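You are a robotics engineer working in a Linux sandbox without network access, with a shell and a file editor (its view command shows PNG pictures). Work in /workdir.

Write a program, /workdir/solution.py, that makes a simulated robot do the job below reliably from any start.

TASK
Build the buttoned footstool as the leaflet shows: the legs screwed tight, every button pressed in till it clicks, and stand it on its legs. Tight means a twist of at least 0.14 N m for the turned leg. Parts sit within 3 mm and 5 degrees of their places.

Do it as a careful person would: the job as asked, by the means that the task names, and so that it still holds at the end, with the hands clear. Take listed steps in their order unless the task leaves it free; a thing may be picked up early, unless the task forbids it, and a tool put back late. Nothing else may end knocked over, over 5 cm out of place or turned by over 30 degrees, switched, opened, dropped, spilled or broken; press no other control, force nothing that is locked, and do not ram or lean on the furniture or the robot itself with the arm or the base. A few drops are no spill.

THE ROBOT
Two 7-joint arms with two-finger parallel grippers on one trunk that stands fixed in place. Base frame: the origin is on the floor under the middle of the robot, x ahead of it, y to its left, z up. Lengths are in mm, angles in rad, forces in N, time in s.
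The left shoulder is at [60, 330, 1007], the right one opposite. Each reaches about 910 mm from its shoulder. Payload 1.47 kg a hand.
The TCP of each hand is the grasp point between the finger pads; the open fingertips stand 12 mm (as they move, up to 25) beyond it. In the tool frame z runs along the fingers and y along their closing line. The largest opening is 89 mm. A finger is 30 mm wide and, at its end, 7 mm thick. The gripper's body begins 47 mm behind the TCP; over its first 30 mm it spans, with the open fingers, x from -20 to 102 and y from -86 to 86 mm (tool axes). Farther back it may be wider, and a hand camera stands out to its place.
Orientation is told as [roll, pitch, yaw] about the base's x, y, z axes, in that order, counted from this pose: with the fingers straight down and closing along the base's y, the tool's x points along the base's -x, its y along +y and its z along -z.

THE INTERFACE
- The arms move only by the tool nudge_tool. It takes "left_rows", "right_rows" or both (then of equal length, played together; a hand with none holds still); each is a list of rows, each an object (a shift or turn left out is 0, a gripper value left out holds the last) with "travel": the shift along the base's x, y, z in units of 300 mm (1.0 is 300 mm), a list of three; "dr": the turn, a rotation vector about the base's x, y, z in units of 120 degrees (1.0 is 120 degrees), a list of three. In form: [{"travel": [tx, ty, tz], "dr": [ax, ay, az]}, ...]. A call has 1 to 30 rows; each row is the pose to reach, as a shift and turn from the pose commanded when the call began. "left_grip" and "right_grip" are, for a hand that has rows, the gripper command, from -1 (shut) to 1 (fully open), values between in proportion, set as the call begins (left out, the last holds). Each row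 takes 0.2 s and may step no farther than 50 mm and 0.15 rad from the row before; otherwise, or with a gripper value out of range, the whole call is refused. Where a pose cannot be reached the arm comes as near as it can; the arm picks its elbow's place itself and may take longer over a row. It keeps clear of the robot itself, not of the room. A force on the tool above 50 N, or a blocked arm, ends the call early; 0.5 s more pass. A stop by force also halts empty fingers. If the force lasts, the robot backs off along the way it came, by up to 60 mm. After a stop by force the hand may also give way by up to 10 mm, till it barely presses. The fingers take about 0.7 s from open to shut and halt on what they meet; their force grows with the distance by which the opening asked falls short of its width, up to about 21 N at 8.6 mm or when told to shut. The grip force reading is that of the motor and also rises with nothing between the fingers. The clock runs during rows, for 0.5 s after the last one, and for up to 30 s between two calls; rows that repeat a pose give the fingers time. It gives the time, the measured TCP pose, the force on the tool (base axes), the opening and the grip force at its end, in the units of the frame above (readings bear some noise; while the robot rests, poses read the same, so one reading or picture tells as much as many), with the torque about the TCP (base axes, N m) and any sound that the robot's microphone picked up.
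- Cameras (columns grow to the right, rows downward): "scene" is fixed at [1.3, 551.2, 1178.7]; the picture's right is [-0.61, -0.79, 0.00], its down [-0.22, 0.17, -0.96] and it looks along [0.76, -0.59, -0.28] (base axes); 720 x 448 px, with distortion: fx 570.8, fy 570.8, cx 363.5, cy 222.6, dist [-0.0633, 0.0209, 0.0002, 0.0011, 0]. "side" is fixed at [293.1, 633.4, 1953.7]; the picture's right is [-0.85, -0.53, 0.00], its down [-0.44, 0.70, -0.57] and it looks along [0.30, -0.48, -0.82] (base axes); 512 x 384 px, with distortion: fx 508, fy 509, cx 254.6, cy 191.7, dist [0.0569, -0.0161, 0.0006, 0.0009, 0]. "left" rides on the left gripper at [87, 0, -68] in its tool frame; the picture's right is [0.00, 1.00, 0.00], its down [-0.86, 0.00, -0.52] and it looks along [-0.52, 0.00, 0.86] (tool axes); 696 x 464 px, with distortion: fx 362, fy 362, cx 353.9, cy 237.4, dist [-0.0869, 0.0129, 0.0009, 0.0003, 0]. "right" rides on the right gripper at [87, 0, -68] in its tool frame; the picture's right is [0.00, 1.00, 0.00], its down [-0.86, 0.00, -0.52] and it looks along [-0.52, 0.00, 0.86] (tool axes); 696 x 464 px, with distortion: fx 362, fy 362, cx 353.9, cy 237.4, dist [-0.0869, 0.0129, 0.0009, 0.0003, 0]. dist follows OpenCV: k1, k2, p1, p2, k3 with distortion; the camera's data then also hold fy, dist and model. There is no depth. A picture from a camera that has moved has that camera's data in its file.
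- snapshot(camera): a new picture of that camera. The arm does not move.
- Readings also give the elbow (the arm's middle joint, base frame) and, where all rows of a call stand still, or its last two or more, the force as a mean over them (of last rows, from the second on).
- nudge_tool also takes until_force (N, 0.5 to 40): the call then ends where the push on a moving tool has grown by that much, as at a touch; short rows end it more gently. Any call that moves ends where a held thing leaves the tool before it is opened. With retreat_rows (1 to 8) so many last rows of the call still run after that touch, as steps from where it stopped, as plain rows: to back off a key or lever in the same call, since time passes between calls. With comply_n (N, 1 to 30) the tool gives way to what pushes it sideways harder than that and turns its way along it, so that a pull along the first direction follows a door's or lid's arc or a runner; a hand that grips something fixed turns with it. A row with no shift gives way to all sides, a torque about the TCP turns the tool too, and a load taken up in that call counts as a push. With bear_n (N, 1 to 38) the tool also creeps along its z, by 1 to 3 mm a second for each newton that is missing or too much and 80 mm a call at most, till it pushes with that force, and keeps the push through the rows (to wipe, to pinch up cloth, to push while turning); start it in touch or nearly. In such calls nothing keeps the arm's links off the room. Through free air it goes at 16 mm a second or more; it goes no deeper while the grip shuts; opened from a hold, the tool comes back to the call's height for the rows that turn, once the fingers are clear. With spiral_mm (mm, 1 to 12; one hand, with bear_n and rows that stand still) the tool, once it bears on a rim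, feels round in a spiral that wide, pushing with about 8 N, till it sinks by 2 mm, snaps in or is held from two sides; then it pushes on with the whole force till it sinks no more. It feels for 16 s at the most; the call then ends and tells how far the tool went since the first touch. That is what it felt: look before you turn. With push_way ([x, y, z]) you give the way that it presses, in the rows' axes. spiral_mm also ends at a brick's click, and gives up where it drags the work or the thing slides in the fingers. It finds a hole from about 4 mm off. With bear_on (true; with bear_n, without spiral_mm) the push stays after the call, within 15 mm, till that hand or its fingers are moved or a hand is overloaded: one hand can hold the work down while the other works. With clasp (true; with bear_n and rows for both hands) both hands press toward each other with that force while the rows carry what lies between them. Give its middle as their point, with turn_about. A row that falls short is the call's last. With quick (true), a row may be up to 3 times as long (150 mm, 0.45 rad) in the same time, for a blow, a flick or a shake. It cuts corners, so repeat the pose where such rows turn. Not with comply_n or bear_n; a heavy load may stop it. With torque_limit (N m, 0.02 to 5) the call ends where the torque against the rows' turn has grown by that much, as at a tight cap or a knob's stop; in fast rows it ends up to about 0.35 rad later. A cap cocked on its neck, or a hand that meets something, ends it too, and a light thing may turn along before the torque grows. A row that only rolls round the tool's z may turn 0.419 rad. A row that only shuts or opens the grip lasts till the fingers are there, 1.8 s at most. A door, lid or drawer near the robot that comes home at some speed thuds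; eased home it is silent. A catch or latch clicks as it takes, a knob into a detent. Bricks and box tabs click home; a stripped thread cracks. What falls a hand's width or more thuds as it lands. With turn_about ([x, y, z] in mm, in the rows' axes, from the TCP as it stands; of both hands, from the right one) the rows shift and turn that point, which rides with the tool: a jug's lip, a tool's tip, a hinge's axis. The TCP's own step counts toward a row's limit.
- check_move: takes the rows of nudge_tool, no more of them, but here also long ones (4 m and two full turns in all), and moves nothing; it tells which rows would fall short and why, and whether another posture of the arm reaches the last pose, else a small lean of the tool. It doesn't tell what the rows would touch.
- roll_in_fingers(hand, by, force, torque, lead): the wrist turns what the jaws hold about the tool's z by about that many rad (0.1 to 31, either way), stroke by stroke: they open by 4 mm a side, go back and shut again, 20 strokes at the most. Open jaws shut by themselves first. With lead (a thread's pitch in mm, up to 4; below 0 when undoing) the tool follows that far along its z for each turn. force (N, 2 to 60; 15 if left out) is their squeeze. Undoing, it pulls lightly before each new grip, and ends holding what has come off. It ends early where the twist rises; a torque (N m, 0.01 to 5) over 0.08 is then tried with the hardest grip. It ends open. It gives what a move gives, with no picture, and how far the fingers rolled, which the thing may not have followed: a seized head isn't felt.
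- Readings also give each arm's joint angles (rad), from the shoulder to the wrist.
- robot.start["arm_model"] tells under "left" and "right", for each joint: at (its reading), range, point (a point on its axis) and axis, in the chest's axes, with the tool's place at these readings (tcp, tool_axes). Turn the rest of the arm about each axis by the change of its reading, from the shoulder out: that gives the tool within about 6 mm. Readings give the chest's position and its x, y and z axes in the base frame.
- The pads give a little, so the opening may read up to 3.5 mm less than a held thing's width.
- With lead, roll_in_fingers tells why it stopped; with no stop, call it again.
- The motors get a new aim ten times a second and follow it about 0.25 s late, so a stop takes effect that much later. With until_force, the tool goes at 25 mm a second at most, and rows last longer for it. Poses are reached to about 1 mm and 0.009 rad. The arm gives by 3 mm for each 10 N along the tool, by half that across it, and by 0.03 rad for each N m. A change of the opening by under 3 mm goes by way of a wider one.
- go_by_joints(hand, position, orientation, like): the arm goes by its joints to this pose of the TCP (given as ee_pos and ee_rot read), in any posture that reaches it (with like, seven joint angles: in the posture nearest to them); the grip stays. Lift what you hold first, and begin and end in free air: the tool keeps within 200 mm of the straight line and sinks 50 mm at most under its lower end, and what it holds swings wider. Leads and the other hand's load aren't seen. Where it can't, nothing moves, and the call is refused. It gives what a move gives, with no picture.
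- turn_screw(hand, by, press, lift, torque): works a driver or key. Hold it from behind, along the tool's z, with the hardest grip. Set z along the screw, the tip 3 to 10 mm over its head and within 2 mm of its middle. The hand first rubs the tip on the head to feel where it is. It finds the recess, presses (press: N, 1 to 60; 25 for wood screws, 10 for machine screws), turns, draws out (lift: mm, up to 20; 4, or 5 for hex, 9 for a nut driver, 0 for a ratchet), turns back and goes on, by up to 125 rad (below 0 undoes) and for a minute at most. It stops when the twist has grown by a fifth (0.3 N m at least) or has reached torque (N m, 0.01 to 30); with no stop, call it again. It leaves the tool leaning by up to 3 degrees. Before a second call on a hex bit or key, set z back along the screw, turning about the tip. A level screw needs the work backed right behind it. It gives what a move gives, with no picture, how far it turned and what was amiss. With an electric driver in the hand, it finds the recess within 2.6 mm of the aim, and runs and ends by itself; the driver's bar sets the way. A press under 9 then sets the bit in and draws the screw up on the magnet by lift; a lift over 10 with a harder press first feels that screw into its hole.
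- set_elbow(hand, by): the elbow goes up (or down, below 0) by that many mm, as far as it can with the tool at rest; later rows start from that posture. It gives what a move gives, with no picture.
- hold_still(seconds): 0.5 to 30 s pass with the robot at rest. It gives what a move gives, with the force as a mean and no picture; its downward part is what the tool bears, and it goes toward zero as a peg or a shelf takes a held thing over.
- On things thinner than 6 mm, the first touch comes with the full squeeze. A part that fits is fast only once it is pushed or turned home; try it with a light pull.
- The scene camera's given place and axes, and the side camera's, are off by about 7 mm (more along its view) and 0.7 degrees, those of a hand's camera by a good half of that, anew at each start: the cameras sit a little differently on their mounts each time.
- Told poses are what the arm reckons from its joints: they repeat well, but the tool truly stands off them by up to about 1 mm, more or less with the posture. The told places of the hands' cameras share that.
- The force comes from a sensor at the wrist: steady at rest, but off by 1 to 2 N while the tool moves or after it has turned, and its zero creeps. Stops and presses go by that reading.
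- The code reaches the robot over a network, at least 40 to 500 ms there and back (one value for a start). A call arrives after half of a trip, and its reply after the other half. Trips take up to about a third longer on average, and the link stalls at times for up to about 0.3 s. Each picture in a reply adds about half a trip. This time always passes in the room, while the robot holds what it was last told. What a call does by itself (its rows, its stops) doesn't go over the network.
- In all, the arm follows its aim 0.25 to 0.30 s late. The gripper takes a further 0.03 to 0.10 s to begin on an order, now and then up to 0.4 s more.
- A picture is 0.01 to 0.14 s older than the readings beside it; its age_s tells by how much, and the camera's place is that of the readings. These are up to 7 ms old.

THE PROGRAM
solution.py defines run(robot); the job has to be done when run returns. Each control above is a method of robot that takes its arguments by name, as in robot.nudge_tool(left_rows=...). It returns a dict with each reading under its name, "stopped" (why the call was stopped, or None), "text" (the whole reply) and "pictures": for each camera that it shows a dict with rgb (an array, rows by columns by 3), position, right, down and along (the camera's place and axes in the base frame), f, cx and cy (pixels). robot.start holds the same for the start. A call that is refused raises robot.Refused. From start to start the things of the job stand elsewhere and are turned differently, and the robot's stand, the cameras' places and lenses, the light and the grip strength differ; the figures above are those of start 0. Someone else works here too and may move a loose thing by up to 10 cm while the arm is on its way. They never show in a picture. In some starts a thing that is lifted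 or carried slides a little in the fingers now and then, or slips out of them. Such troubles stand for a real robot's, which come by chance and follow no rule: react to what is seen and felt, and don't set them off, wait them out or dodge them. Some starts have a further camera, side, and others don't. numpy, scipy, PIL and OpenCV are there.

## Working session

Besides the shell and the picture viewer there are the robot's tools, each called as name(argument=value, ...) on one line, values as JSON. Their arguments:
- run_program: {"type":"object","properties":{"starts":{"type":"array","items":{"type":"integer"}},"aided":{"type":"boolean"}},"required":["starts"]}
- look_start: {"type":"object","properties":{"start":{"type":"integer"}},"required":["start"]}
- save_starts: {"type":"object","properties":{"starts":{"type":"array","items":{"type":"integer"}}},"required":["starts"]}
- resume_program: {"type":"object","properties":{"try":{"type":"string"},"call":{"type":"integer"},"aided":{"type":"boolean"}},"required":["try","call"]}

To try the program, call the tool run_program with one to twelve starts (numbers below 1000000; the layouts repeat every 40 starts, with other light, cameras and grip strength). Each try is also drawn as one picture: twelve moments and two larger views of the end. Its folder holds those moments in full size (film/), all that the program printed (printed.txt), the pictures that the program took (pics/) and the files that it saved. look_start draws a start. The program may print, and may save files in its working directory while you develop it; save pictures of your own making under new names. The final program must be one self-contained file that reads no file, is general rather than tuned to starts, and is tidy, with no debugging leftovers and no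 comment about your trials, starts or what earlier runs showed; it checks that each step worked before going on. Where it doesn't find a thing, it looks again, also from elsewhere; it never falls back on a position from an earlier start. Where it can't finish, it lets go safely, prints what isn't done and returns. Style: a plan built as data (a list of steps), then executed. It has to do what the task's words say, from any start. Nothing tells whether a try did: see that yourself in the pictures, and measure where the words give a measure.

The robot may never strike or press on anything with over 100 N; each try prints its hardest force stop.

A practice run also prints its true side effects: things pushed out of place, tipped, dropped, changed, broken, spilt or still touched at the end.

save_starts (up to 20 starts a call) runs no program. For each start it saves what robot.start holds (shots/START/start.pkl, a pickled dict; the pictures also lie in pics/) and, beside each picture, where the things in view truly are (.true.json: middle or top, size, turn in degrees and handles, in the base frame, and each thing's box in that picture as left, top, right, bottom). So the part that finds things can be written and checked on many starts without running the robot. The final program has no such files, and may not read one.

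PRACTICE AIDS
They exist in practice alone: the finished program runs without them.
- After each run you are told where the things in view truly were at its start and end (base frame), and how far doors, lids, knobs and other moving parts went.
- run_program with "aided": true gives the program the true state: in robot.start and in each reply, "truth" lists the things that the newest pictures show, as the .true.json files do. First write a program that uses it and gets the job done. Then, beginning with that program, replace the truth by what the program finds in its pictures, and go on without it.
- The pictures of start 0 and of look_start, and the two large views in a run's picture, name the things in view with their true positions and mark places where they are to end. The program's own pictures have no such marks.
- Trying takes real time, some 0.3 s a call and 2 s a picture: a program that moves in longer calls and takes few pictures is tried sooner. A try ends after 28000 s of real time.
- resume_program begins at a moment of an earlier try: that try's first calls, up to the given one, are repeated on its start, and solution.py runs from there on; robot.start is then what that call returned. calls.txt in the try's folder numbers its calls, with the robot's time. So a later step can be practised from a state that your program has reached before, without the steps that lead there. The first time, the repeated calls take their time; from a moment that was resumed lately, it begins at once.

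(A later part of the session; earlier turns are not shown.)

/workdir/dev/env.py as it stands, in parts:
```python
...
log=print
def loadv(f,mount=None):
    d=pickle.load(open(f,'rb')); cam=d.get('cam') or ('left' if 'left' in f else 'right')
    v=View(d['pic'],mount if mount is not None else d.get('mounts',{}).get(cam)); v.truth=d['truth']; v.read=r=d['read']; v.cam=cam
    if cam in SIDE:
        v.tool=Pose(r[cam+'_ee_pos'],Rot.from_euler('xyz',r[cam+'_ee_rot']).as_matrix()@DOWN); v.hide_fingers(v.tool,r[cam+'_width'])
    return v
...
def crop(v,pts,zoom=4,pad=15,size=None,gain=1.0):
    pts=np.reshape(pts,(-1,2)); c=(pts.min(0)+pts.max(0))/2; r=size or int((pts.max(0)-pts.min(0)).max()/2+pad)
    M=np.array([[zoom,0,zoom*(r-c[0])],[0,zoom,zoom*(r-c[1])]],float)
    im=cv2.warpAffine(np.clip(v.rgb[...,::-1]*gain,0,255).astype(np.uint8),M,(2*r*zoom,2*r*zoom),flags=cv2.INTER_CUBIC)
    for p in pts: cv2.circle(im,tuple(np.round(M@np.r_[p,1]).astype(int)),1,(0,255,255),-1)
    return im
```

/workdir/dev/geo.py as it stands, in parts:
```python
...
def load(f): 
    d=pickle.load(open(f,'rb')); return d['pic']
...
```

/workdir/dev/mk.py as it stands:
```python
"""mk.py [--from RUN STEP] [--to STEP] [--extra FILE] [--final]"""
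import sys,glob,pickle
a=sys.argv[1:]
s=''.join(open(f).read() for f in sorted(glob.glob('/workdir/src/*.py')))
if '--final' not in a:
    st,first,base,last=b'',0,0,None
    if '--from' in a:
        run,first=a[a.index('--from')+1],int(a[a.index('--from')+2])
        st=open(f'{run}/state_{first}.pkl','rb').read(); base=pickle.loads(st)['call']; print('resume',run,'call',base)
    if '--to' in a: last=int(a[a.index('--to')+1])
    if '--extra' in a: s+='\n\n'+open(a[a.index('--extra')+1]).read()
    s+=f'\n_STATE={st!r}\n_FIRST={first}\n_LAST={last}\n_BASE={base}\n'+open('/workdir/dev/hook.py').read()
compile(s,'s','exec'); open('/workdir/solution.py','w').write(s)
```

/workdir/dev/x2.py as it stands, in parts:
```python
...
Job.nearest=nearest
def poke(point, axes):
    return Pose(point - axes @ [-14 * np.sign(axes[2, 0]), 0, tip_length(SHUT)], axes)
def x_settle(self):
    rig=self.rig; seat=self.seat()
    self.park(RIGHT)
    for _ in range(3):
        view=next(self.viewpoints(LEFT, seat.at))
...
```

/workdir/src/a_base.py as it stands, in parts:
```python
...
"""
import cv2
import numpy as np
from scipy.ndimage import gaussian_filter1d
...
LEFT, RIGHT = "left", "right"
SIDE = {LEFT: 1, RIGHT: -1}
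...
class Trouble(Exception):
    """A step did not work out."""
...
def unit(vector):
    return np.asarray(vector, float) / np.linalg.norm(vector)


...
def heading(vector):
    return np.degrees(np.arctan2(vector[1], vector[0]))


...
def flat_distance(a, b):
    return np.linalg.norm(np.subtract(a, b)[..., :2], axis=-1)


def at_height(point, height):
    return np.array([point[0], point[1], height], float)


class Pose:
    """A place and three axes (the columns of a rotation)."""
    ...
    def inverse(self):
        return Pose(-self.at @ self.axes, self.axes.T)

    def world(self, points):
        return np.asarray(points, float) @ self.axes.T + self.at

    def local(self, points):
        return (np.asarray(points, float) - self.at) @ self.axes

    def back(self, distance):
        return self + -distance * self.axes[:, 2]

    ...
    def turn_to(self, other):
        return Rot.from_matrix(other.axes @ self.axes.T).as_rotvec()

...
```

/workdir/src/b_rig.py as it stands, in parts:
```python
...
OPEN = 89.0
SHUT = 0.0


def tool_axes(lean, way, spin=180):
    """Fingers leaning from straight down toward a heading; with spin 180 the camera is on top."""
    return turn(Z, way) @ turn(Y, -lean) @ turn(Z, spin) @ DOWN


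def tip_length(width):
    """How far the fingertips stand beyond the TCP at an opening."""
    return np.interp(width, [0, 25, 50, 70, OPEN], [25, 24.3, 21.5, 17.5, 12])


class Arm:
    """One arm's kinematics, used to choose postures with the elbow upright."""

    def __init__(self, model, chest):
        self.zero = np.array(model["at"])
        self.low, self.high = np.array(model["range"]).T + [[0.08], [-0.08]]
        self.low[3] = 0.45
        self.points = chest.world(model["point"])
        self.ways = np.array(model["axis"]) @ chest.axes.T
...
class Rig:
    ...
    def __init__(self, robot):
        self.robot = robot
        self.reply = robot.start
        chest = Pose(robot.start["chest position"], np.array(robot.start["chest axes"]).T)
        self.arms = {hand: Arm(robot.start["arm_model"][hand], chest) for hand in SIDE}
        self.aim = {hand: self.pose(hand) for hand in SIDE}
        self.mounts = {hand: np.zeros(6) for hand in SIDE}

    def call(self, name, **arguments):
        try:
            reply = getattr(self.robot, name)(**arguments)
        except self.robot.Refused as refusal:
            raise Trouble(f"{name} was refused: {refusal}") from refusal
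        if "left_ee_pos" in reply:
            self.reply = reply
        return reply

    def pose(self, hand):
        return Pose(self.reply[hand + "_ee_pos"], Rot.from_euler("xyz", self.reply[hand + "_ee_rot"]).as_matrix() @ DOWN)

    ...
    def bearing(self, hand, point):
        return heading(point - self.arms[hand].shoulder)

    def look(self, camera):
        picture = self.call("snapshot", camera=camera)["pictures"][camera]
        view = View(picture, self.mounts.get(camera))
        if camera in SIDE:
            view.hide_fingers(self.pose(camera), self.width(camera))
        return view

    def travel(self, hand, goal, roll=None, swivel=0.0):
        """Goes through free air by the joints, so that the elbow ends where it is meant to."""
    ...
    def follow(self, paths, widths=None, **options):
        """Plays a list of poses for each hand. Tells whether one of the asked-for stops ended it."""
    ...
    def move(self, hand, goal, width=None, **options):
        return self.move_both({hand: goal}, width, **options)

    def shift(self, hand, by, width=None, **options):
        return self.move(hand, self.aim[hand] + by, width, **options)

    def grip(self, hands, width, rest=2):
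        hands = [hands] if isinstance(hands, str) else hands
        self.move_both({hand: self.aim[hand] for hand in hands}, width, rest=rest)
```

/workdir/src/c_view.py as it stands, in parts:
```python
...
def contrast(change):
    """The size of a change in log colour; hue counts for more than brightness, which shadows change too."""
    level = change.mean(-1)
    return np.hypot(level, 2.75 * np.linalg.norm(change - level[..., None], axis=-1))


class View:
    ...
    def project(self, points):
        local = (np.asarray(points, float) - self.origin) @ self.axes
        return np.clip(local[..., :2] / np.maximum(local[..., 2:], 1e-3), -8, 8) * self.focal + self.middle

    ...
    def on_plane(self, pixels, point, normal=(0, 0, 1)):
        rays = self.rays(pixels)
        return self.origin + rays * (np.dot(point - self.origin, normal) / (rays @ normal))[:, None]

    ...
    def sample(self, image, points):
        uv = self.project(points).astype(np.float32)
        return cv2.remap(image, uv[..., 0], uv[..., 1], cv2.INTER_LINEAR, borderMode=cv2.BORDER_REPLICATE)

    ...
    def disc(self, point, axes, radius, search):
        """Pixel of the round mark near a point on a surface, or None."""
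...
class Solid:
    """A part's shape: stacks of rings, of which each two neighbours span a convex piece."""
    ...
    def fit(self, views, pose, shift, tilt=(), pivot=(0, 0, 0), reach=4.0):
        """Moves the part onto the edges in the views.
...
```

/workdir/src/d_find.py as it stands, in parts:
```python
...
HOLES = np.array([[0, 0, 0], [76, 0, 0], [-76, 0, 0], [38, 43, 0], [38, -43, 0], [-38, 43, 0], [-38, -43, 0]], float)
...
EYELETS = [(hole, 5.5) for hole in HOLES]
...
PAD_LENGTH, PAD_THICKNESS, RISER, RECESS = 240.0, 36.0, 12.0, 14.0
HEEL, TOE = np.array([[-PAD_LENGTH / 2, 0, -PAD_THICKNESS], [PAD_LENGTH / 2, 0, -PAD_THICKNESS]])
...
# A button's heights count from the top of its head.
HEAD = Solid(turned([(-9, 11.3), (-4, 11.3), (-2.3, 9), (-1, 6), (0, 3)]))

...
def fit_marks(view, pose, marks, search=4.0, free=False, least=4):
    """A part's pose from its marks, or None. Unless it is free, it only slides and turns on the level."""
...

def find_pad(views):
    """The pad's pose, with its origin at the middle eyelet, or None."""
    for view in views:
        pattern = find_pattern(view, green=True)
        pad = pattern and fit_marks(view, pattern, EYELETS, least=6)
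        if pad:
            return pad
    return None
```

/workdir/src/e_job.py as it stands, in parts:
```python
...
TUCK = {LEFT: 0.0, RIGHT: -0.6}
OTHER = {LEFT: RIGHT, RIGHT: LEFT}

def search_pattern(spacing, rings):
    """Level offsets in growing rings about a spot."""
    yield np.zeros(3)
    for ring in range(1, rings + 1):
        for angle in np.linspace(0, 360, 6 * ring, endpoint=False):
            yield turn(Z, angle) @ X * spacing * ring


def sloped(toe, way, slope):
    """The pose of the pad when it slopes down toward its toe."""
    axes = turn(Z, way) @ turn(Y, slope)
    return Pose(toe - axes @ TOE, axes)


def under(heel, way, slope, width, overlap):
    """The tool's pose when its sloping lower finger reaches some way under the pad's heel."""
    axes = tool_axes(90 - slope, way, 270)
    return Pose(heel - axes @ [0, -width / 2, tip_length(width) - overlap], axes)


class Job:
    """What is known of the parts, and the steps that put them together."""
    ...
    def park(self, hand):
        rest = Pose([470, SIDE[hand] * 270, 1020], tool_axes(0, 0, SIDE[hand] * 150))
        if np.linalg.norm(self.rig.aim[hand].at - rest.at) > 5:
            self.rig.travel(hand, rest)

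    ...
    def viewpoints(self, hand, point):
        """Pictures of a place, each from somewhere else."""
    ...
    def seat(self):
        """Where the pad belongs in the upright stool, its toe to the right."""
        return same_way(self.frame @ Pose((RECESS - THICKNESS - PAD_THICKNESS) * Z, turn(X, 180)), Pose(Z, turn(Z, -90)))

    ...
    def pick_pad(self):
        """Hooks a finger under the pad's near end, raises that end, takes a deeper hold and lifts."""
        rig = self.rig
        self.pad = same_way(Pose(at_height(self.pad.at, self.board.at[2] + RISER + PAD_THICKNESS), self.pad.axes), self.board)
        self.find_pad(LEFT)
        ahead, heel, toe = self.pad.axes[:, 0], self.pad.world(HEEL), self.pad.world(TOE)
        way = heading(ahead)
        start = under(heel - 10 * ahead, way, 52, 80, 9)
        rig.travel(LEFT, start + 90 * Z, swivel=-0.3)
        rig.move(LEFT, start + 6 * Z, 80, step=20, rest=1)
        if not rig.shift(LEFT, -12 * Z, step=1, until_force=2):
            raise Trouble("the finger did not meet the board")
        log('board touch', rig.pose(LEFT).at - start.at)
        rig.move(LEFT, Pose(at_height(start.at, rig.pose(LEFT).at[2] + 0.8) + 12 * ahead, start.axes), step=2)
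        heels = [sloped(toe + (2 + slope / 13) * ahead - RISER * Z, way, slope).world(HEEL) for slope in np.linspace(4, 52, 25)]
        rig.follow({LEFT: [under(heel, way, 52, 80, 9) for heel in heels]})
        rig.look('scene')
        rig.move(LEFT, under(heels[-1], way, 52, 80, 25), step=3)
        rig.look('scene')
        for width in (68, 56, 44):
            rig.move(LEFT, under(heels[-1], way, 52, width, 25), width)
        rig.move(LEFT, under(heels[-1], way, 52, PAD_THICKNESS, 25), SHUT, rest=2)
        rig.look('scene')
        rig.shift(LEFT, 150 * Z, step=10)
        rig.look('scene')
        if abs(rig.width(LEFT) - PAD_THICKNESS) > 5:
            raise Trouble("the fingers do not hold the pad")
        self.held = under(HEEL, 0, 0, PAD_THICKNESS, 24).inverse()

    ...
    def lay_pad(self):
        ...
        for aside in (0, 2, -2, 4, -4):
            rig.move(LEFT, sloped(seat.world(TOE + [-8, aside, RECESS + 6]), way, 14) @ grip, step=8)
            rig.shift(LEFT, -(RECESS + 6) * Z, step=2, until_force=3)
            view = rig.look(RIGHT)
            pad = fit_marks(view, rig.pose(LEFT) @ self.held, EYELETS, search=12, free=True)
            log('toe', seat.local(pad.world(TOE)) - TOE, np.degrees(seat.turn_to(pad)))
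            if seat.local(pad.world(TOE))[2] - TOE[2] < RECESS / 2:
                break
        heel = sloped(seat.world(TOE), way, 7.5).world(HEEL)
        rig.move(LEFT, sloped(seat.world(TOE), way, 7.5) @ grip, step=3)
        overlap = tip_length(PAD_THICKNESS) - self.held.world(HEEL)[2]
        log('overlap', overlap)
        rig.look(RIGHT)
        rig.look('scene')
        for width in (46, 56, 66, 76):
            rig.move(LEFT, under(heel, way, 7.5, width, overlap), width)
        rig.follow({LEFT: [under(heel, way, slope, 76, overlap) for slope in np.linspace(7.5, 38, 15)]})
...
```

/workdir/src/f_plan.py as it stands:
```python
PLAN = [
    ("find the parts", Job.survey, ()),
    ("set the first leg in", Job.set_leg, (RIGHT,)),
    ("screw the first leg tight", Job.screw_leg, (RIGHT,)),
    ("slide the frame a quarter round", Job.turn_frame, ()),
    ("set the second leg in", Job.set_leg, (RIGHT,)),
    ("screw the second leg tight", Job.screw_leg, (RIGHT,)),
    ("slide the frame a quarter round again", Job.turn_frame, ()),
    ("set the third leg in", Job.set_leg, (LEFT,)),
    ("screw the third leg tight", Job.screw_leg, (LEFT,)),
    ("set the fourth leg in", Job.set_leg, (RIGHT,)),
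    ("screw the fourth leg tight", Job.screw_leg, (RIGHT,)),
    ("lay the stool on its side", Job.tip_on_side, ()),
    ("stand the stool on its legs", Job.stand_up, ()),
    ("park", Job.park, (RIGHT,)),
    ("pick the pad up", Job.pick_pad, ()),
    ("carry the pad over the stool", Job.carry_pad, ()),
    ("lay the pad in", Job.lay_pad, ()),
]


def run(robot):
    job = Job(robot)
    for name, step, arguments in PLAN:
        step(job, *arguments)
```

View /workdir/my/m1.png

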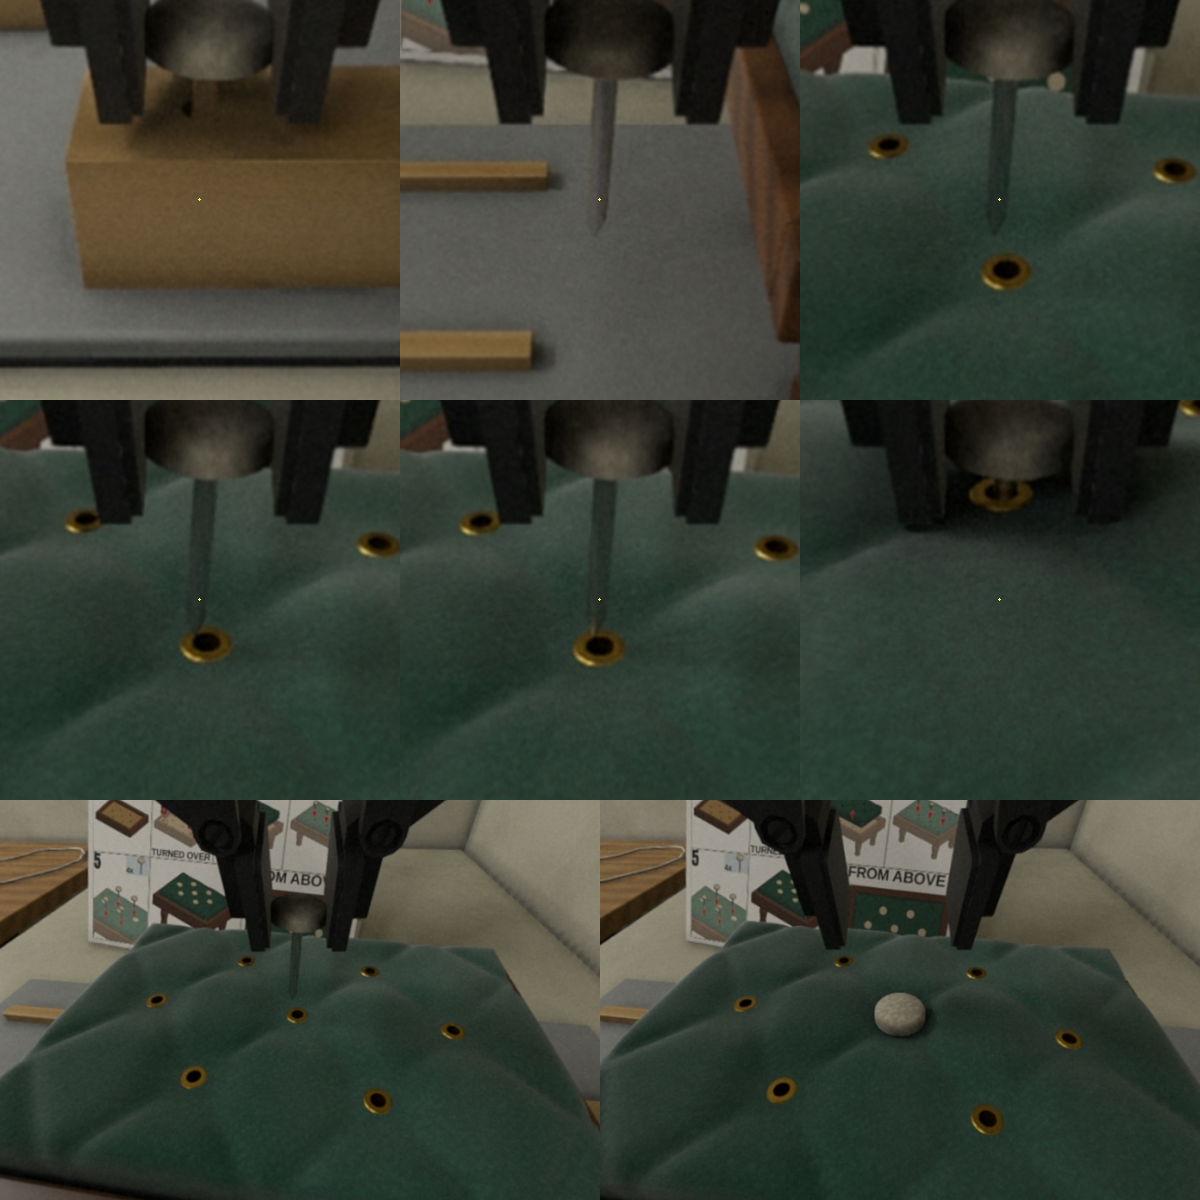

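```bash
cd /workdir && python3 - <<'EOF'
s=open('src/d_find.py').read()
s=s.replace('''HEAD = Solid(''','''BUTTON_LENGTH, HEAD_HEIGHT, HEAD_WIDTH = 50.0, 9.0, 22.6
HEAD = Solid(''')
s=s.replace('''def find_pad(views):''','''def find_stem_tip(view, tip):
    """Where the pointed tip of a held button's stem is, on the level of its expected place."""
    side = unit(np.cross(tip - view.origin, Z))
    grid = tip + np.arange(-14, 14, 0.25)[None, :, None] * side + np.arange(-12, 16, 0.25)[:, None, None] * Z
    patch = cv2.GaussianBlur(view.sample(view.log, grid), (0, 0), 1)
    odd = contrast(patch - np.median(patch, axis=1, keepdims=True))
    odd = np.minimum(odd, np.percentile(odd, 95)).astype(np.float32)
    up, out = np.mgrid[-20:36, -18:19] / 4
    shape = np.clip(0.5 + 4 * (np.minimum(2.1, 0.3 + 0.45 * up) - np.abs(out)), 0, 1).astype(np.float32)
    score = cv2.matchTemplate(odd, shape, cv2.TM_CCOEFF_NORMED)
    row, col = np.unravel_index(score.argmax(), score.shape)
    log('stem score', float(score.max()))
    return view.on_plane(view.project(grid[[row + 20], col + 18]), tip)[0] if score.max() > 0.6 else tip


def find_pad(views):''')
open('src/d_find.py','w').write(s)

s=open('src/b_rig.py').read()
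s=s.replace('''        self.mounts = {hand: np.zeros(6) for hand in SIDE}
''','''        self.mounts = {hand: np.zeros(6) for hand in SIDE}
        self.clicks = 0
''')
s=s.replace('''            self.reply = reply
        return reply''','''            self.reply = reply
        self.clicks += bool(re.search("heard:.*(snap|click)", reply["text"]))
        return reply''')
s=s.replace('''class Arm:''','''def poke(point, axes):
    """The tool's pose when the lowest edge of its shut, leaning fingers is at a point."""
    return Pose(point - axes @ [-14 * np.sign(axes[2, 0]), 0, tip_length(SHUT)], axes)


class Arm:''')
open('src/b_rig.py','w').write(s)
s=open('src/a_base.py').read()
s=s.replace("import cv2\n","import re\n\nimport cv2\n")
open('src/a_base.py','w').write(s)

s=open('src/e_job.py').read()
s=s.replace("rest = Pose([470, SIDE[hand] * 270, 1020],","rest = Pose(REST[hand],")
s=s.replace("OTHER = {","REST = {LEFT: (470, 380, 1020), RIGHT: (470, -270, 1020)}\nOTHER = {")
s=s.replace("        rig.look('scene')\n","")
a=s.index("        heel = sloped(seat.world(TOE), way, 7.5)")
s=s[:a]+'''        rig.move(LEFT, sloped(seat.world(TOE - 4 * X), way, 7.5) @ grip, step=3)
        rig.shift(LEFT, 9 * seat.axes[:, 0], step=0.8, until_force=2.5)
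        heel = (rig.pose(LEFT) @ self.held).world(HEEL)
        overlap = tip_length(PAD_THICKNESS) - self.held.world(HEEL)[2]
        log('overlap', overlap, seat.local(heel))
        for width in (46, 56, 66, 76):
            rig.move(LEFT, under(heel, way, 7.5, width, overlap), width)
        rig.follow({LEFT: [under(heel, way, slope, 76, overlap) for slope in np.linspace(7.5, 40, 9)]
                    + [under(heel - 5 * share * Z, way, 40 + 12 * share, 76, overlap - share * (overlap + 8))
                       for share in np.linspace(0, 1, 16)]})
        rig.move(LEFT, rig.aim[LEFT].back(40) + 30 * Z, step=15)
        pad = fit_marks(rig.look(RIGHT), seat, EYELETS, search=12, free=True)
        log('laid', seat.local(pad.at), np.degrees(seat.turn_to(pad)))
        self.pad = Pose(at_height(pad.at, seat.at[2]), seat.axes)

    # ---- buttons

    def pick_button(self, hand, lean):
        """Draws the next button from the rack; gives its pose in the hand."""
        rig = self.rig
        top = self.buttons[-1]
        axes = tool_axes(lean, heading(self.board.axes[:, 0]), 0)
        rig.travel(hand, Pose(top + [-15, 0, 175], axes))
        rig.move(hand, Pose(top + 25 * Z, axes).back(18.4), 38, rest=1)
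        head, share = HEAD.fit([rig.look(hand)], Pose(top), np.diag([3, 3, 0.2]))
        log('head', head.at - top, share)
        rig.move(hand, Pose(head.at - 6.5 * Z, axes).back(18.4), step=10)
        rig.grip(hand, SHUT)
        held = rig.pose(hand).inverse() @ head
        rig.follow({hand: [rig.aim[hand] + rise * Z for rise in (6, 14, 24, 36, 60, 100, 140, 180, 210)]})
        self.buttons.pop()
        return held

    def set_button(self, index):
        """Threads the next button into an eyelet."""
        rig = self.rig
        hand = RIGHT
        self.park(LEFT)
        eyelet = self.pad.world(HOLES[index])
        lean = np.interp(flat_distance(eyelet, rig.arms[hand].shoulder), [710, 800], [17, 29])
        held = self.pick_button(hand, lean)
        tip = held.world(-BUTTON_LENGTH * Z)
        axes = tool_axes(lean, rig.bearing(hand, eyelet) + SIDE[hand] * 18, 0)
        before = self.pad.world([0.5 * HOLES[index][0], -125, 85])
        rig.move(hand, Pose(before - axes @ tip, axes), step=30, rest=1)
        view, tool = rig.look(hand), rig.pose(hand)
        log('tip', find_stem_tip(view, tool.world(tip)) - tool.world(tip))
        tip = tool.local(find_stem_tip(view, tool.world(tip)))
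        rig.move(hand, Pose(eyelet + 14 * Z - axes @ tip, axes), step=25, rest=1)
        view = rig.look(hand)
        pixel = view.disc(eyelet, self.pad.axes, 5.5, 8)
        log('eyelet', view.on_plane(pixel[None], eyelet)[0] - eyelet)
        eyelet = view.on_plane(pixel[None], eyelet)[0]
        self.pad = self.pad + (eyelet - self.pad.world(HOLES[index]))
        for offset in search_pattern(2.2, 2):
            rig.move(hand, Pose(eyelet + offset + 3 * Z - axes @ tip, axes), step=15)
            rig.shift(hand, -14 * Z, step=2, until_force=5)
            depth = eyelet[2] - rig.pose(hand).world(tip)[2]
            log('peck', offset, rig.pose(hand).world(tip) - eyelet)
            if depth > 6:
                break
            rig.shift(hand, (depth + 4) * Z)
        else:
            raise Trouble("the stem did not find its eyelet")
        rig.shift(hand, (depth - 33) * Z, step=4, until_force=7)
        log('in', rig.pose(hand).world(tip) - eyelet)
        rig.grip(hand, 34, rest=1)
        rig.shift(hand, 30 * Z)

    def press_button(self, index):
        rig = self.rig
        hand = RIGHT
        top = self.pad.world(HOLES[index] + HEAD_HEIGHT * Z)
        axes = rig.aim[hand].axes
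        head, share = HEAD.fit([rig.look(hand)], Pose(top + 2 * Z), np.diag([0.5, 0.5, 3]))
        log('loose', head.at - top, share)
        rig.move(hand, poke(top + 10 * Z, axes), SHUT, rest=1)
        rig.shift(hand, -20 * Z, step=1.5, until_force=10)
        log('pressed', rig.pose(hand).at - poke(top, axes).at, rig.clicks)
        rig.shift(hand, 50 * Z, 38)
        head, share = HEAD.fit([rig.look(hand)], Pose(top), np.diag([0.5, 0.5, 3]))
        log('home', head.at - top, share)
'''
open('src/e_job.py','w').write(s)
s=open('src/f_plan.py').read()
s=s.replace('''Job.lay_pad, ()),
''','''Job.lay_pad, ()),
    *[(f"{name} button {index}", step, (index,)) for index in (2, 0, 1, 5, 3, 6, 4)
      for name, step in (("set", Job.set_button), ("press", Job.press_button))],
''')
open('src/f_plan.py','w').write(s)
EOF
cat > dev/t8.py <<'EOF'
exec(open('dev/env.py').read())
st=pickle.load(open('runs/015_start15/state_18.pkl','rb'))
top=st['job']['buttons'][-1]+[0.61,-0.52,0]
tip=loadv('runs/015_start15/v290.pkl').tool.local(top-50*Z)
pad=Pose(*st['job']['pad'][1:])
for n in (293,295):
    v=loadv(f'runs/015_start15/v{n}.pkl'); print(find_stem_tip(v,v.tool.world(tip))-v.tool.world(tip))
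print(v.on_plane(v.disc(pad.at,pad.axes,5.5,8)[None],pad.at)-pad.at, pad.axes)
print([k for k in v.read])
EOF
python3 dev/t8.py; python3 dev/mk.py --from runs/012_start15 13
```

```text
stem score 0.7410380244255066
[0.65 1.47 0.  ]
stem score 0.9081317782402039
[-1.25  2.42  0.  ]
[[-0.64  0.03  0.  ]] [[-0.08  1.    0.  ]
 [-1.   -0.08 -0.  ]
 [-0.   -0.    1.  ]]
['stopped', 'text', 't', 'left_ee_pos', 'left_ee_rot', 'left_force', 'left_wrist_torque', 'left_width', 'left_grip_force', 'left_joint angles', 'left_elbow', 'right_ee_pos', 'right_ee_rot', 'right_force', 'right_wrist_torque', 'right_width', 'right_grip_force', 'right_joint angles', 'right_elbow', "right joints allow a turn about the tool's z of", 'chest position', 'chest axes', 'truth']
resume runs/012_start15 call 236
```

resume_program(try="012_start15", call=236, aided=true)

```text
start 15: the program crashed; ended at 814 s after 138 calls; force stops 0; side effects: fs button2 is still touched; picture: runs/016_start15/film.png
truly, at the start (base frame, mm): footstool frame middle [746.0, -34.0, 789.0], turned -93.0 degrees; stool pad middle [770.0, 225.0, 799.0], turned -3.0 degrees; turned leg middle [651.0, -314.0, 824.0], turned -93.0 degrees; turned leg middle [655.0, -239.0, 824.0], turned -93.0 degrees; turned leg middle [736.0, -319.0, 824.0], turned -93.0 degrees; turned leg middle [740.0, -244.0, 824.0], turned -93.0 degrees; covered button middle [594.0, 142.0, 794.0], turned -93.0 degrees; covered button middle [591.0, 86.0, 794.0], turned -93.0 degrees; covered button middle [588.0, 30.0, 794.0], turned -93.0 degrees; covered button middle [585.0, -26.0, 794.0], turned -93.0 degrees; covered button middle [582.0, -82.0, 794.0], turned -93.0 degrees; covered button middle [579.0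, -138.0, 794.0], turned -93.0 degrees; covered button middle [576.0, -194.0, 794.0], turned -93.0 degrees; grey job board middle [726.0, -33.0, 779.0], turned -93.0 degrees
truly, at the end (base frame, mm): footstool frame middle [715.0, -67.0, 879.0], turned 86.0 degrees; stool pad middle [716.0, -67.0, 903.0], turned -94.0 degrees; turned leg middle [785.0, 31.0, 821.0], turned -128.0 degrees; turned leg middle [661.0, 40.0, 821.0], turned 75.0 degrees; covered button middle [721.0, 9.0, 906.0], turned -82.0 degrees; covered button middle [715.0, -67.0, 906.0], turned -86.0 degrees; covered button middle [702.0, -144.0, 952.0], turned -92.0 degrees; covered button middle [586.0, -26.0, 794.0], turned -93.0 degrees; covered button middle [582.0, -82.0, 794.0], turned -93.0 degrees; covered button middle [579.0, -138.0, 794.0], turned -93.0 degrees; covered button middle [576.0, -194.0, 794.0], turned -93.0 degrees; grey job board middle [727.0, -33.0, 779.0], turned -93.0 degrees; leaflet middle [1071.0, 67.0, 893.0], turned -102.0 degrees
Traceback (most recent call last):
  File "solution.py", line 1103, in run
    step(job, *arguments)
    ~~~~^^^^^^^^^^^^^^^^^
  File "solution.py", line 1166, in go
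    try: r = step(job, *a)
             ~~~~^^^^^^^^^
  File "solution.py", line 1058, in set_button
    raise Trouble("the stem did not find its eyelet")
<run_path>.Trouble: the stem did not find its eyelet
```

```bash
cd /workdir && grep -E "#|!|TRUE stool pad|TRUE foot" runs/016_start15/log.txt | cut -c1-200; grep -o " R t .*" runs/016_start15/log.txt | awk '{print $NF}' | sort -n | head -3
```

```text
   # === STEP 13 park call 236 t 566.7 cpu 0
   # === STEP 14 pick the pad up call 237 t 570.3 cpu 0
   # pad [769.21 225.55 817.56] -3.12
      ! stopped in row 11 (left hand): touch
   # board touch [-0.13 -0.1  -1.3 ]
   # === STEP 15 carry the pad over the stool call 250 t 602.8 cpu 1
      TRUE stool pad (836.0, 221.0, 1023.0) -3.0 52 [916.0, 1130.0]
   # stool [713.98 -66.1  859.56] 85.62
      TRUE stool pad (713.0, -64.0, 976.0) -94.0 15 [928.0, 1024.0]
   # pad in hand [ 0.07 -2.27 -2.48] [0.63 0.03 0.19]
   # === STEP 16 lay the pad in call 254 t 613.1 cpu 1
      TRUE stool pad (715.0, -67.0, 933.0) -94.0 14 [886.0, 980.0]
   # toe [-8.11  0.84 -0.29] [14.19 -1.09  0.18]
      ! stopped in row 8 (left hand): touch
   # overlap 24.31 [-118.82    0.1    -4.94]
      TRUE stool pad (715.0, -67.0, 903.0) -94.0 0 [885.0, 921.0]
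   # laid [ 0.66 -0.17 -1.08] [-0.03  0.2   0.23]
   # === STEP 17 set button 2 call 266 t 638.0 cpu 1
   # head [ 0.77 -0.48  0.01] 0.99
   # stem score 0.88
   # tip [-3.56  1.14  0.  ]
   # stem score 0.88
   # eyelet [-1.18 -0.44  0.  ]
   # peck [0. 0. 0.] [ -0.31   0.59 -10.63]
   # in [ -0.18   0.55 -32.62]
   # === STEP 18 press button 2 call 282 t 668.8 cpu 1
   # loose [ 0.17 -0.97  4.62] 1.0
      ! heard: snap | stopped in row 14 (right hand): touch
   # pressed [-0.63  0.76  0.37] 1
      TRUE stool pad (716.0, -67.0, 903.0) -94.0 0 [885.0, 921.0]
   # home [-0.04  0.4   3.35] 1.0
   # === STEP 19 set button 0 call 287 t 676.7 cpu 1
   # head [ 0.93 -0.42  0.01] 1.0
   # stem score 0.83
   # tip [-3.05  1.03  0.  ]
   # stem score 0.83
   # eyelet [1.23 0.11 0.  ]
   # peck [0. 0. 0.] [ -0.12  -0.37 -10.94]
   # in [ -0.42   0.13 -32.44]
   # === STEP 20 press button 0 call 302 t 704.0 cpu 1
   # loose [ 0.03 -0.61  4.82] 1.0
      ! heard: snap | stopped in row 14 (right hand): touch
   # pressed [-1.28  0.25  0.24] 2
   # home [-0.12  0.44  2.06] 1.0
   # === STEP 21 set button 1 call 307 t 711.8 cpu 1
   # head [ 1.6  -0.48  0.03] 0.97
   # stem score 0.73
   # tip [2.58 1.18 0.  ]
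   # stem score 0.73
   # eyelet [1.05 0.26 0.  ]
      ! stopped in row 5 (right hand): touch
   # peck [0. 0. 0.] [ 0.14 -0.15 -0.19]
      ! stopped in row 6 (right hand): touch
   # peck [2.2 0.  0. ] [ 3.07 -0.14 -0.13]
      ! stopped in row 5 (right hand): touch
   # peck [1.1  1.91 0.  ] [0.77 2.19 0.  ]
      ! stopped in row 6 (right hand): touch
   # peck [-1.1   1.91  0.  ] [-1.29  1.46 -0.01]
      ! stopped in row 6 (right hand): touch
   # peck [-2.2  0.   0. ] [-2.73  0.73 -0.3 ]
      ! stopped in row 6 (right hand): touch
   # peck [-1.1  -1.91  0.  ] [-0.49 -2.63 -0.24]
      ! stopped in row 5 (right hand): touch
   # peck [ 1.1  -1.91  0.  ] [ 1.3  -1.52 -0.41]
      ! stopped in row 6 (right hand): touch
   # peck [4.4 0.  0. ] [ 4.16 -0.04 -0.57]
      ! stopped in row 6 (right hand): touch
   # peck [3.81 2.2  0.  ] [ 3.86  1.46 -0.67]
      ! stopped in row 6 (right hand): touch
   # peck [2.2  3.81 0.  ] [ 2.13  3.88 -0.97]
      ! stopped in row 6 (right hand): touch
   # peck [0.  4.4 0. ] [ 0.19  4.38 -1.39]
      ! stopped in row 6 (right hand): touch
   # peck [-2.2   3.81  0.  ] [-2.14  4.16 -1.47]
      ! stopped in row 6 (right hand): touch
   # peck [-3.81  2.2   0.  ] [-3.9   1.76 -1.88]
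      ! stopped in row 6 (right hand): touch
   # peck [-4.4  0.   0. ] [-4.94  0.36 -2.17]
      ! stopped in row 7 (right hand): touch
   # peck [-3.81 -2.2   0.  ] [-3.6  -2.94 -2.48]
      ! stopped in row 7 (right hand): touch
   # peck [-2.2  -3.81  0.  ] [-1.52 -2.97 -2.8 ]
      ! stopped in row 7 (right hand): touch
   # peck [-0.  -4.4  0. ] [-0.1  -4.39 -3.38]
      ! stopped in row 7 (right hand): touch
   # peck [ 2.2  -3.81  0.  ] [ 1.8  -4.44 -3.98]
      ! stopped in row 7 (right hand): touch
   # peck [ 3.81 -2.2   0.  ] [ 3.6  -2.64 -4.58]
   # TROUBLE Trouble('the stem did not find its eyelet') ['go', 'set_button']
-334
-300
-291
```

```bash
cd /workdir && grep -A1 -B3 "stem score" runs/016_start15/log.txt | grep -v "stem score" | cut -c1-170; cat > dev/t8.py <<'EOF'
exec(open('dev/env.py').read())
import subprocess
L=open('runs/016_start15/log.txt').read().split('\n'); ns=[]
for l in L:
    if ' snap ' in l and l[0].isdigit(): last=int(l.split()[0])
    if '# tip' in l or '# eyelet' in l: ns.append(last)
ims=[crop(loadv(f'runs/016_start15/v{n}.pkl'),[[354,265]],3,size=66,gain=1.8)[::-1,::-1] for n in ns]
print(ns)
cv2.imwrite('my/m1.png',np.vstack([np.hstack(ims[::2]),np.hstack(ims[1::2])]))
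EOF
python3 dev/t8.py
```

```text
274 nudge R t 655.9 [584.6, -20.3, 1068.2] F [1.3, -2.9, 1.2] T [0.28, 0.25, 0.19] w 22.8 g 20.8 q [0.5, 0.2, 0.0, 1.6, -0.2, 1.0, -2.6] ey -275
275 snap right
      TRUE covered button (592.0, -19.0, 1031.0) -81.0 3 [1005.0, 1057.0]
   # tip [-3.56  1.14  0.  ]
276 nudge R t 659.0 [715.7, 7.0, 996.6] F [0.9, -2.8, 1.3] T [0.26, 0.19, 0.18] w 22.8 g 20.5 q [0.5, 0.7, -0.0, 1.1, -0.1, 1.0, -2.7] ey -218
--
294 nudge R t 690.8 [582.1, -58.0, 1067.6] F [-0.2, 0.5, 0.2] T [-0.07, -0.01, -0.02] w 22.8 g 20.8 q [0.5, 0.2, 0.0, 1.6, -0.2, 1.1, -2.6] ey -281
295 snap right
      TRUE covered button (588.0, -57.0, 1030.0) -86.0 2 [1005.0, 1056.0]
   # tip [-3.05  1.03  0.  ]
296 nudge R t 694.4 [709.9, -68.7, 997.2] F [0.2, -0.4, -0.4] T [0.06, 0.03, 0.01] w 22.8 g 21.6 q [0.4, 0.6, -0.1, 1.2, -0.1, 1.0, -2.8] ey -243
--
314 nudge R t 725.0 [580.9, -95.5, 1067.6] F [0.0, 0.2, -0.4] T [-0.02, -0.02, 0.0] w 22.8 g 20.5 q [0.5, 0.1, -0.0, 1.7, -0.2, 1.1, -2.6] ey -291
315 snap right
      TRUE covered button (585.0, -95.0, 1031.0) -92.0 3 [1006.0, 1057.0]
   # tip [2.58 1.18 0.  ]
316 nudge R t 727.9 [700.1, -144.1, 996.3] F [0.1, 0.0, 0.0] T [0.0, 0.01, 0.0] w 22.8 g 20.2 q [0.4, 0.5, -0.1, 1.4, -0.1, 1.0, -2.8] ey -268
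[275, 277, 295, 297, 315, 317]
```

View /workdir/my/m1.png

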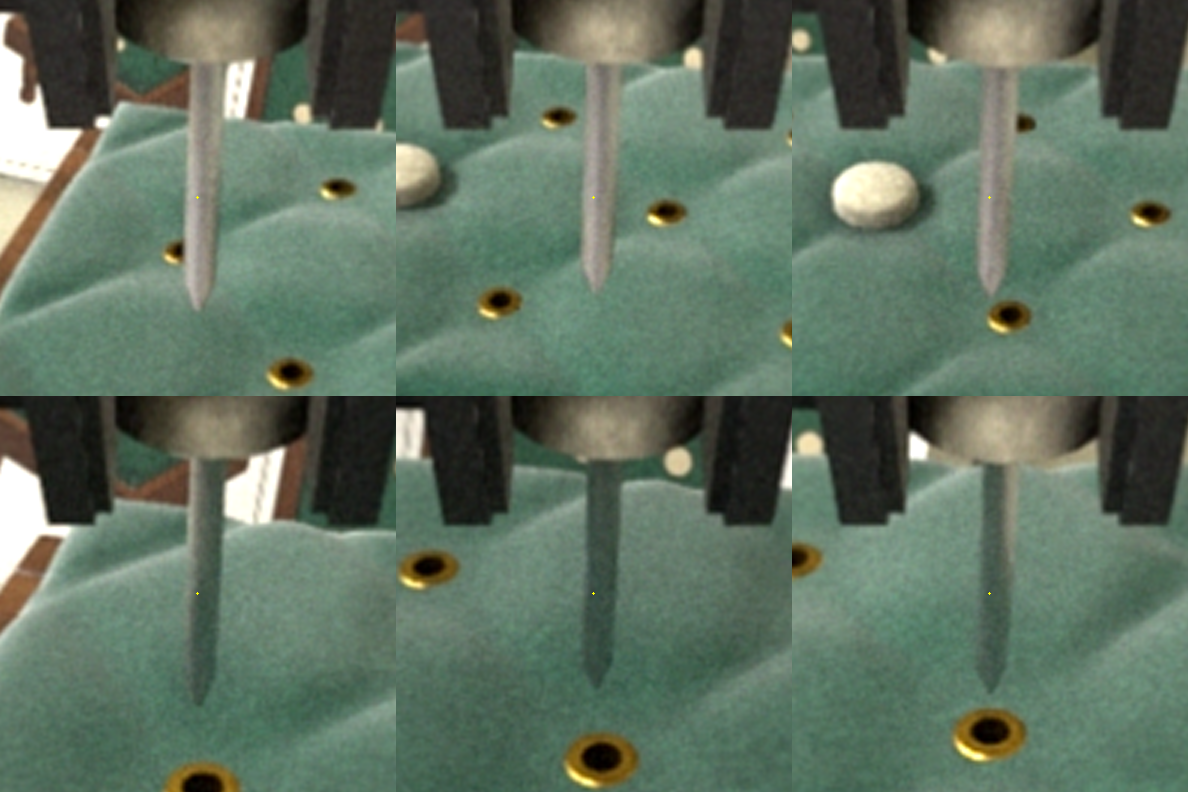

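```bash
cd /workdir && python3 - <<'EOF'
s=open('src/e_job.py').read()
a=s.index("        pad = fit_marks(rig.look(RIGHT), seat, EYELETS, search=12, free=True)\n        log('laid'")
s=s[:a]+'''
    def settle_pad(self):
        """Checks that the pad lies flat in the recess; where it doesn't, a fingertip rubs it home."""
        rig = self.rig
        self.park(LEFT)
        seat = self.seat()
        for _ in range(5):
            view = next(self.viewpoints(RIGHT, seat.at))
            pad = fit_marks(view, seat, EYELETS, search=12, free=True)
            log('laid', seat.local(pad.at), np.degrees(seat.turn_to(pad)))
            if pad.at[2] - seat.at[2] < RECESS / 4:
                self.pad = fit_marks(view, seat, EYELETS, search=12)
                return
            end = max((HEEL, TOE), key=lambda end: np.linalg.norm(pad.world(end) - seat.world(end)))
            by = at_height(seat.world(end) - pad.world(end), 0)
            spot = pad.world(0.5 * end * X)
            rig.move(RIGHT, poke(spot + 8 * Z, tool_axes(24, rig.bearing(RIGHT, spot))), SHUT, step=25)
            rig.shift(RIGHT, -16 * Z, step=1.5, until_force=3)
            rig.shift(RIGHT, by + 2 * unit(by), step=0.7, bear_n=6, push_way=[0, 0, -1])
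            rig.shift(RIGHT, 40 * Z)
        raise Trouble("the pad does not lie flat")

    # ---- buttons

    def pick_button(self, lean):
        """Draws the next button from the rack; gives its pose in the hand."""
        rig = self.rig
        top = self.buttons[-1]
        axes = tool_axes(lean, heading(self.board.axes[:, 0]), 0)
        rig.travel(RIGHT, Pose(top + [-15, 0, 175], axes))
        rig.move(RIGHT, Pose(top + 25 * Z, axes).back(18), 38, rest=1)
        head, share = HEAD.fit([rig.look(RIGHT)], Pose(top), np.diag([3, 3, 0.2]))
        log('head', head.at - top, share)
        if share < 0.5:
            raise Trouble("the button is not where it was")
        rig.move(RIGHT, Pose(head.at - 6.5 * Z, axes).back(18), step=10)
        rig.grip(RIGHT, SHUT)
        held = rig.pose(RIGHT).inverse() @ head
        rig.follow({RIGHT: [rig.aim[RIGHT] + rise * Z for rise in (6, 14, 24, 36, 60, 100, 140, 180, 210)]})
        if abs(rig.width(RIGHT) - HEAD_WIDTH) > 4:
            raise Trouble("the fingers do not hold the button")
        self.buttons.pop()
        return held

    def aim_button(self, index, tip, axes):
        """Sights the stem's tip against plain cloth, then the eyelet below it; gives the tip's place in the hand."""
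        rig = self.rig
        sight = axes @ (tip - CAMERA)
        rig.move(RIGHT, Pose(self.pad.world(-56 * Y) + sight * 80 / sight[2] - axes @ tip, axes), step=30, rest=1)
        view, tool = rig.look(RIGHT), rig.pose(RIGHT)
        log('tip', find_stem_tip(view, tool.world(tip)) - tool.world(tip))
        tip = tool.local(find_stem_tip(view, tool.world(tip)))
        eyelet = self.pad.world(HOLES[index])
        rig.move(RIGHT, Pose(eyelet + 16 * Z - axes @ tip, axes), step=25, rest=1)
        view = rig.look(RIGHT)
        pixel = view.disc(eyelet, self.pad.axes, 5.5, 8)
        if pixel is None:
            raise Trouble("the eyelet is not where it was")
        log('eyelet', view.on_plane(pixel[None], eyelet)[0] - eyelet)
        self.pad = self.pad + (view.on_plane(pixel[None], eyelet)[0] - eyelet)
        return tip

    def set_button(self, index):
        """Threads the next button into an eyelet."""
        rig = self.rig
        eyelet = self.pad.world(HOLES[index])
        lean = np.interp(flat_distance(eyelet, rig.arms[RIGHT].shoulder), [710, 800], [17, 29])
        tip = self.pick_button(lean).world(-BUTTON_LENGTH * Z)
        axes = tool_axes(lean, rig.bearing(RIGHT, eyelet) - 18, 0)
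        for offset in search_pattern(2, 1):
            tip = self.aim_button(index, tip, axes)
            eyelet = self.pad.world(HOLES[index])
            rig.move(RIGHT, Pose(eyelet + offset + 5 * Z - axes @ tip, axes), step=15)
            rig.shift(RIGHT, -16 * Z, step=2, until_force=5)
            depth = eyelet[2] - rig.pose(RIGHT).world(tip)[2]
            log('peck', offset, rig.pose(RIGHT).world(tip) - eyelet)
            if depth > 6:
                break
            rig.shift(RIGHT, (depth + 20) * Z)
        else:
            raise Trouble("the stem did not find its eyelet")
        rig.shift(RIGHT, (depth - 33) * Z, step=4, until_force=7)
        log('in', rig.pose(RIGHT).world(tip) - eyelet)
        rig.grip(RIGHT, 34, rest=1)
        rig.shift(RIGHT, 30 * Z)

    def press_button(self, index):
        rig = self.rig
        top = self.pad.world(HOLES[index] + HEAD_HEIGHT * Z)
        axes = rig.aim[RIGHT].axes
        head, share = HEAD.fit([rig.look(RIGHT)], Pose(top + 2 * Z), np.diag([0.5, 0.5, 3]))
        log('loose', head.at - top, share, rig.clicks)
        rig.move(RIGHT, poke(top + 10 * Z, axes), SHUT, rest=1)
        rig.shift(RIGHT, -20 * Z, step=1.5, until_force=10)
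        log('pressed', rig.pose(RIGHT).at - poke(top, axes).at, rig.clicks)
        rig.shift(RIGHT, 50 * Z, 38)
'''
open('src/e_job.py','w').write(s)
s=open('src/b_rig.py').read()
s=s.replace("SHUT = 0.0\n","SHUT = 0.0\nCAMERA = np.array([87.0, 0.0, -68.0])\n")
open('src/b_rig.py','w').write(s)
s=open('src/f_plan.py').read()
s=s.replace('''Job.lay_pad, ()),
''','''Job.lay_pad, ()),
    ("see that the pad lies flat", Job.settle_pad, ()),
''').replace('''Job.press_button))],
''','''Job.press_button))],
    ("take the hand away", Job.park, (RIGHT,)),
''').replace('''        step(job, *arguments)''','''        try:
            step(job, *arguments)
        except Exception as trouble:
            print(name, repr(trouble)[:150])
            return''')
open('src/f_plan.py','w').write(s)
EOF
python3 dev/mk.py; nproc
```

```text
2
```

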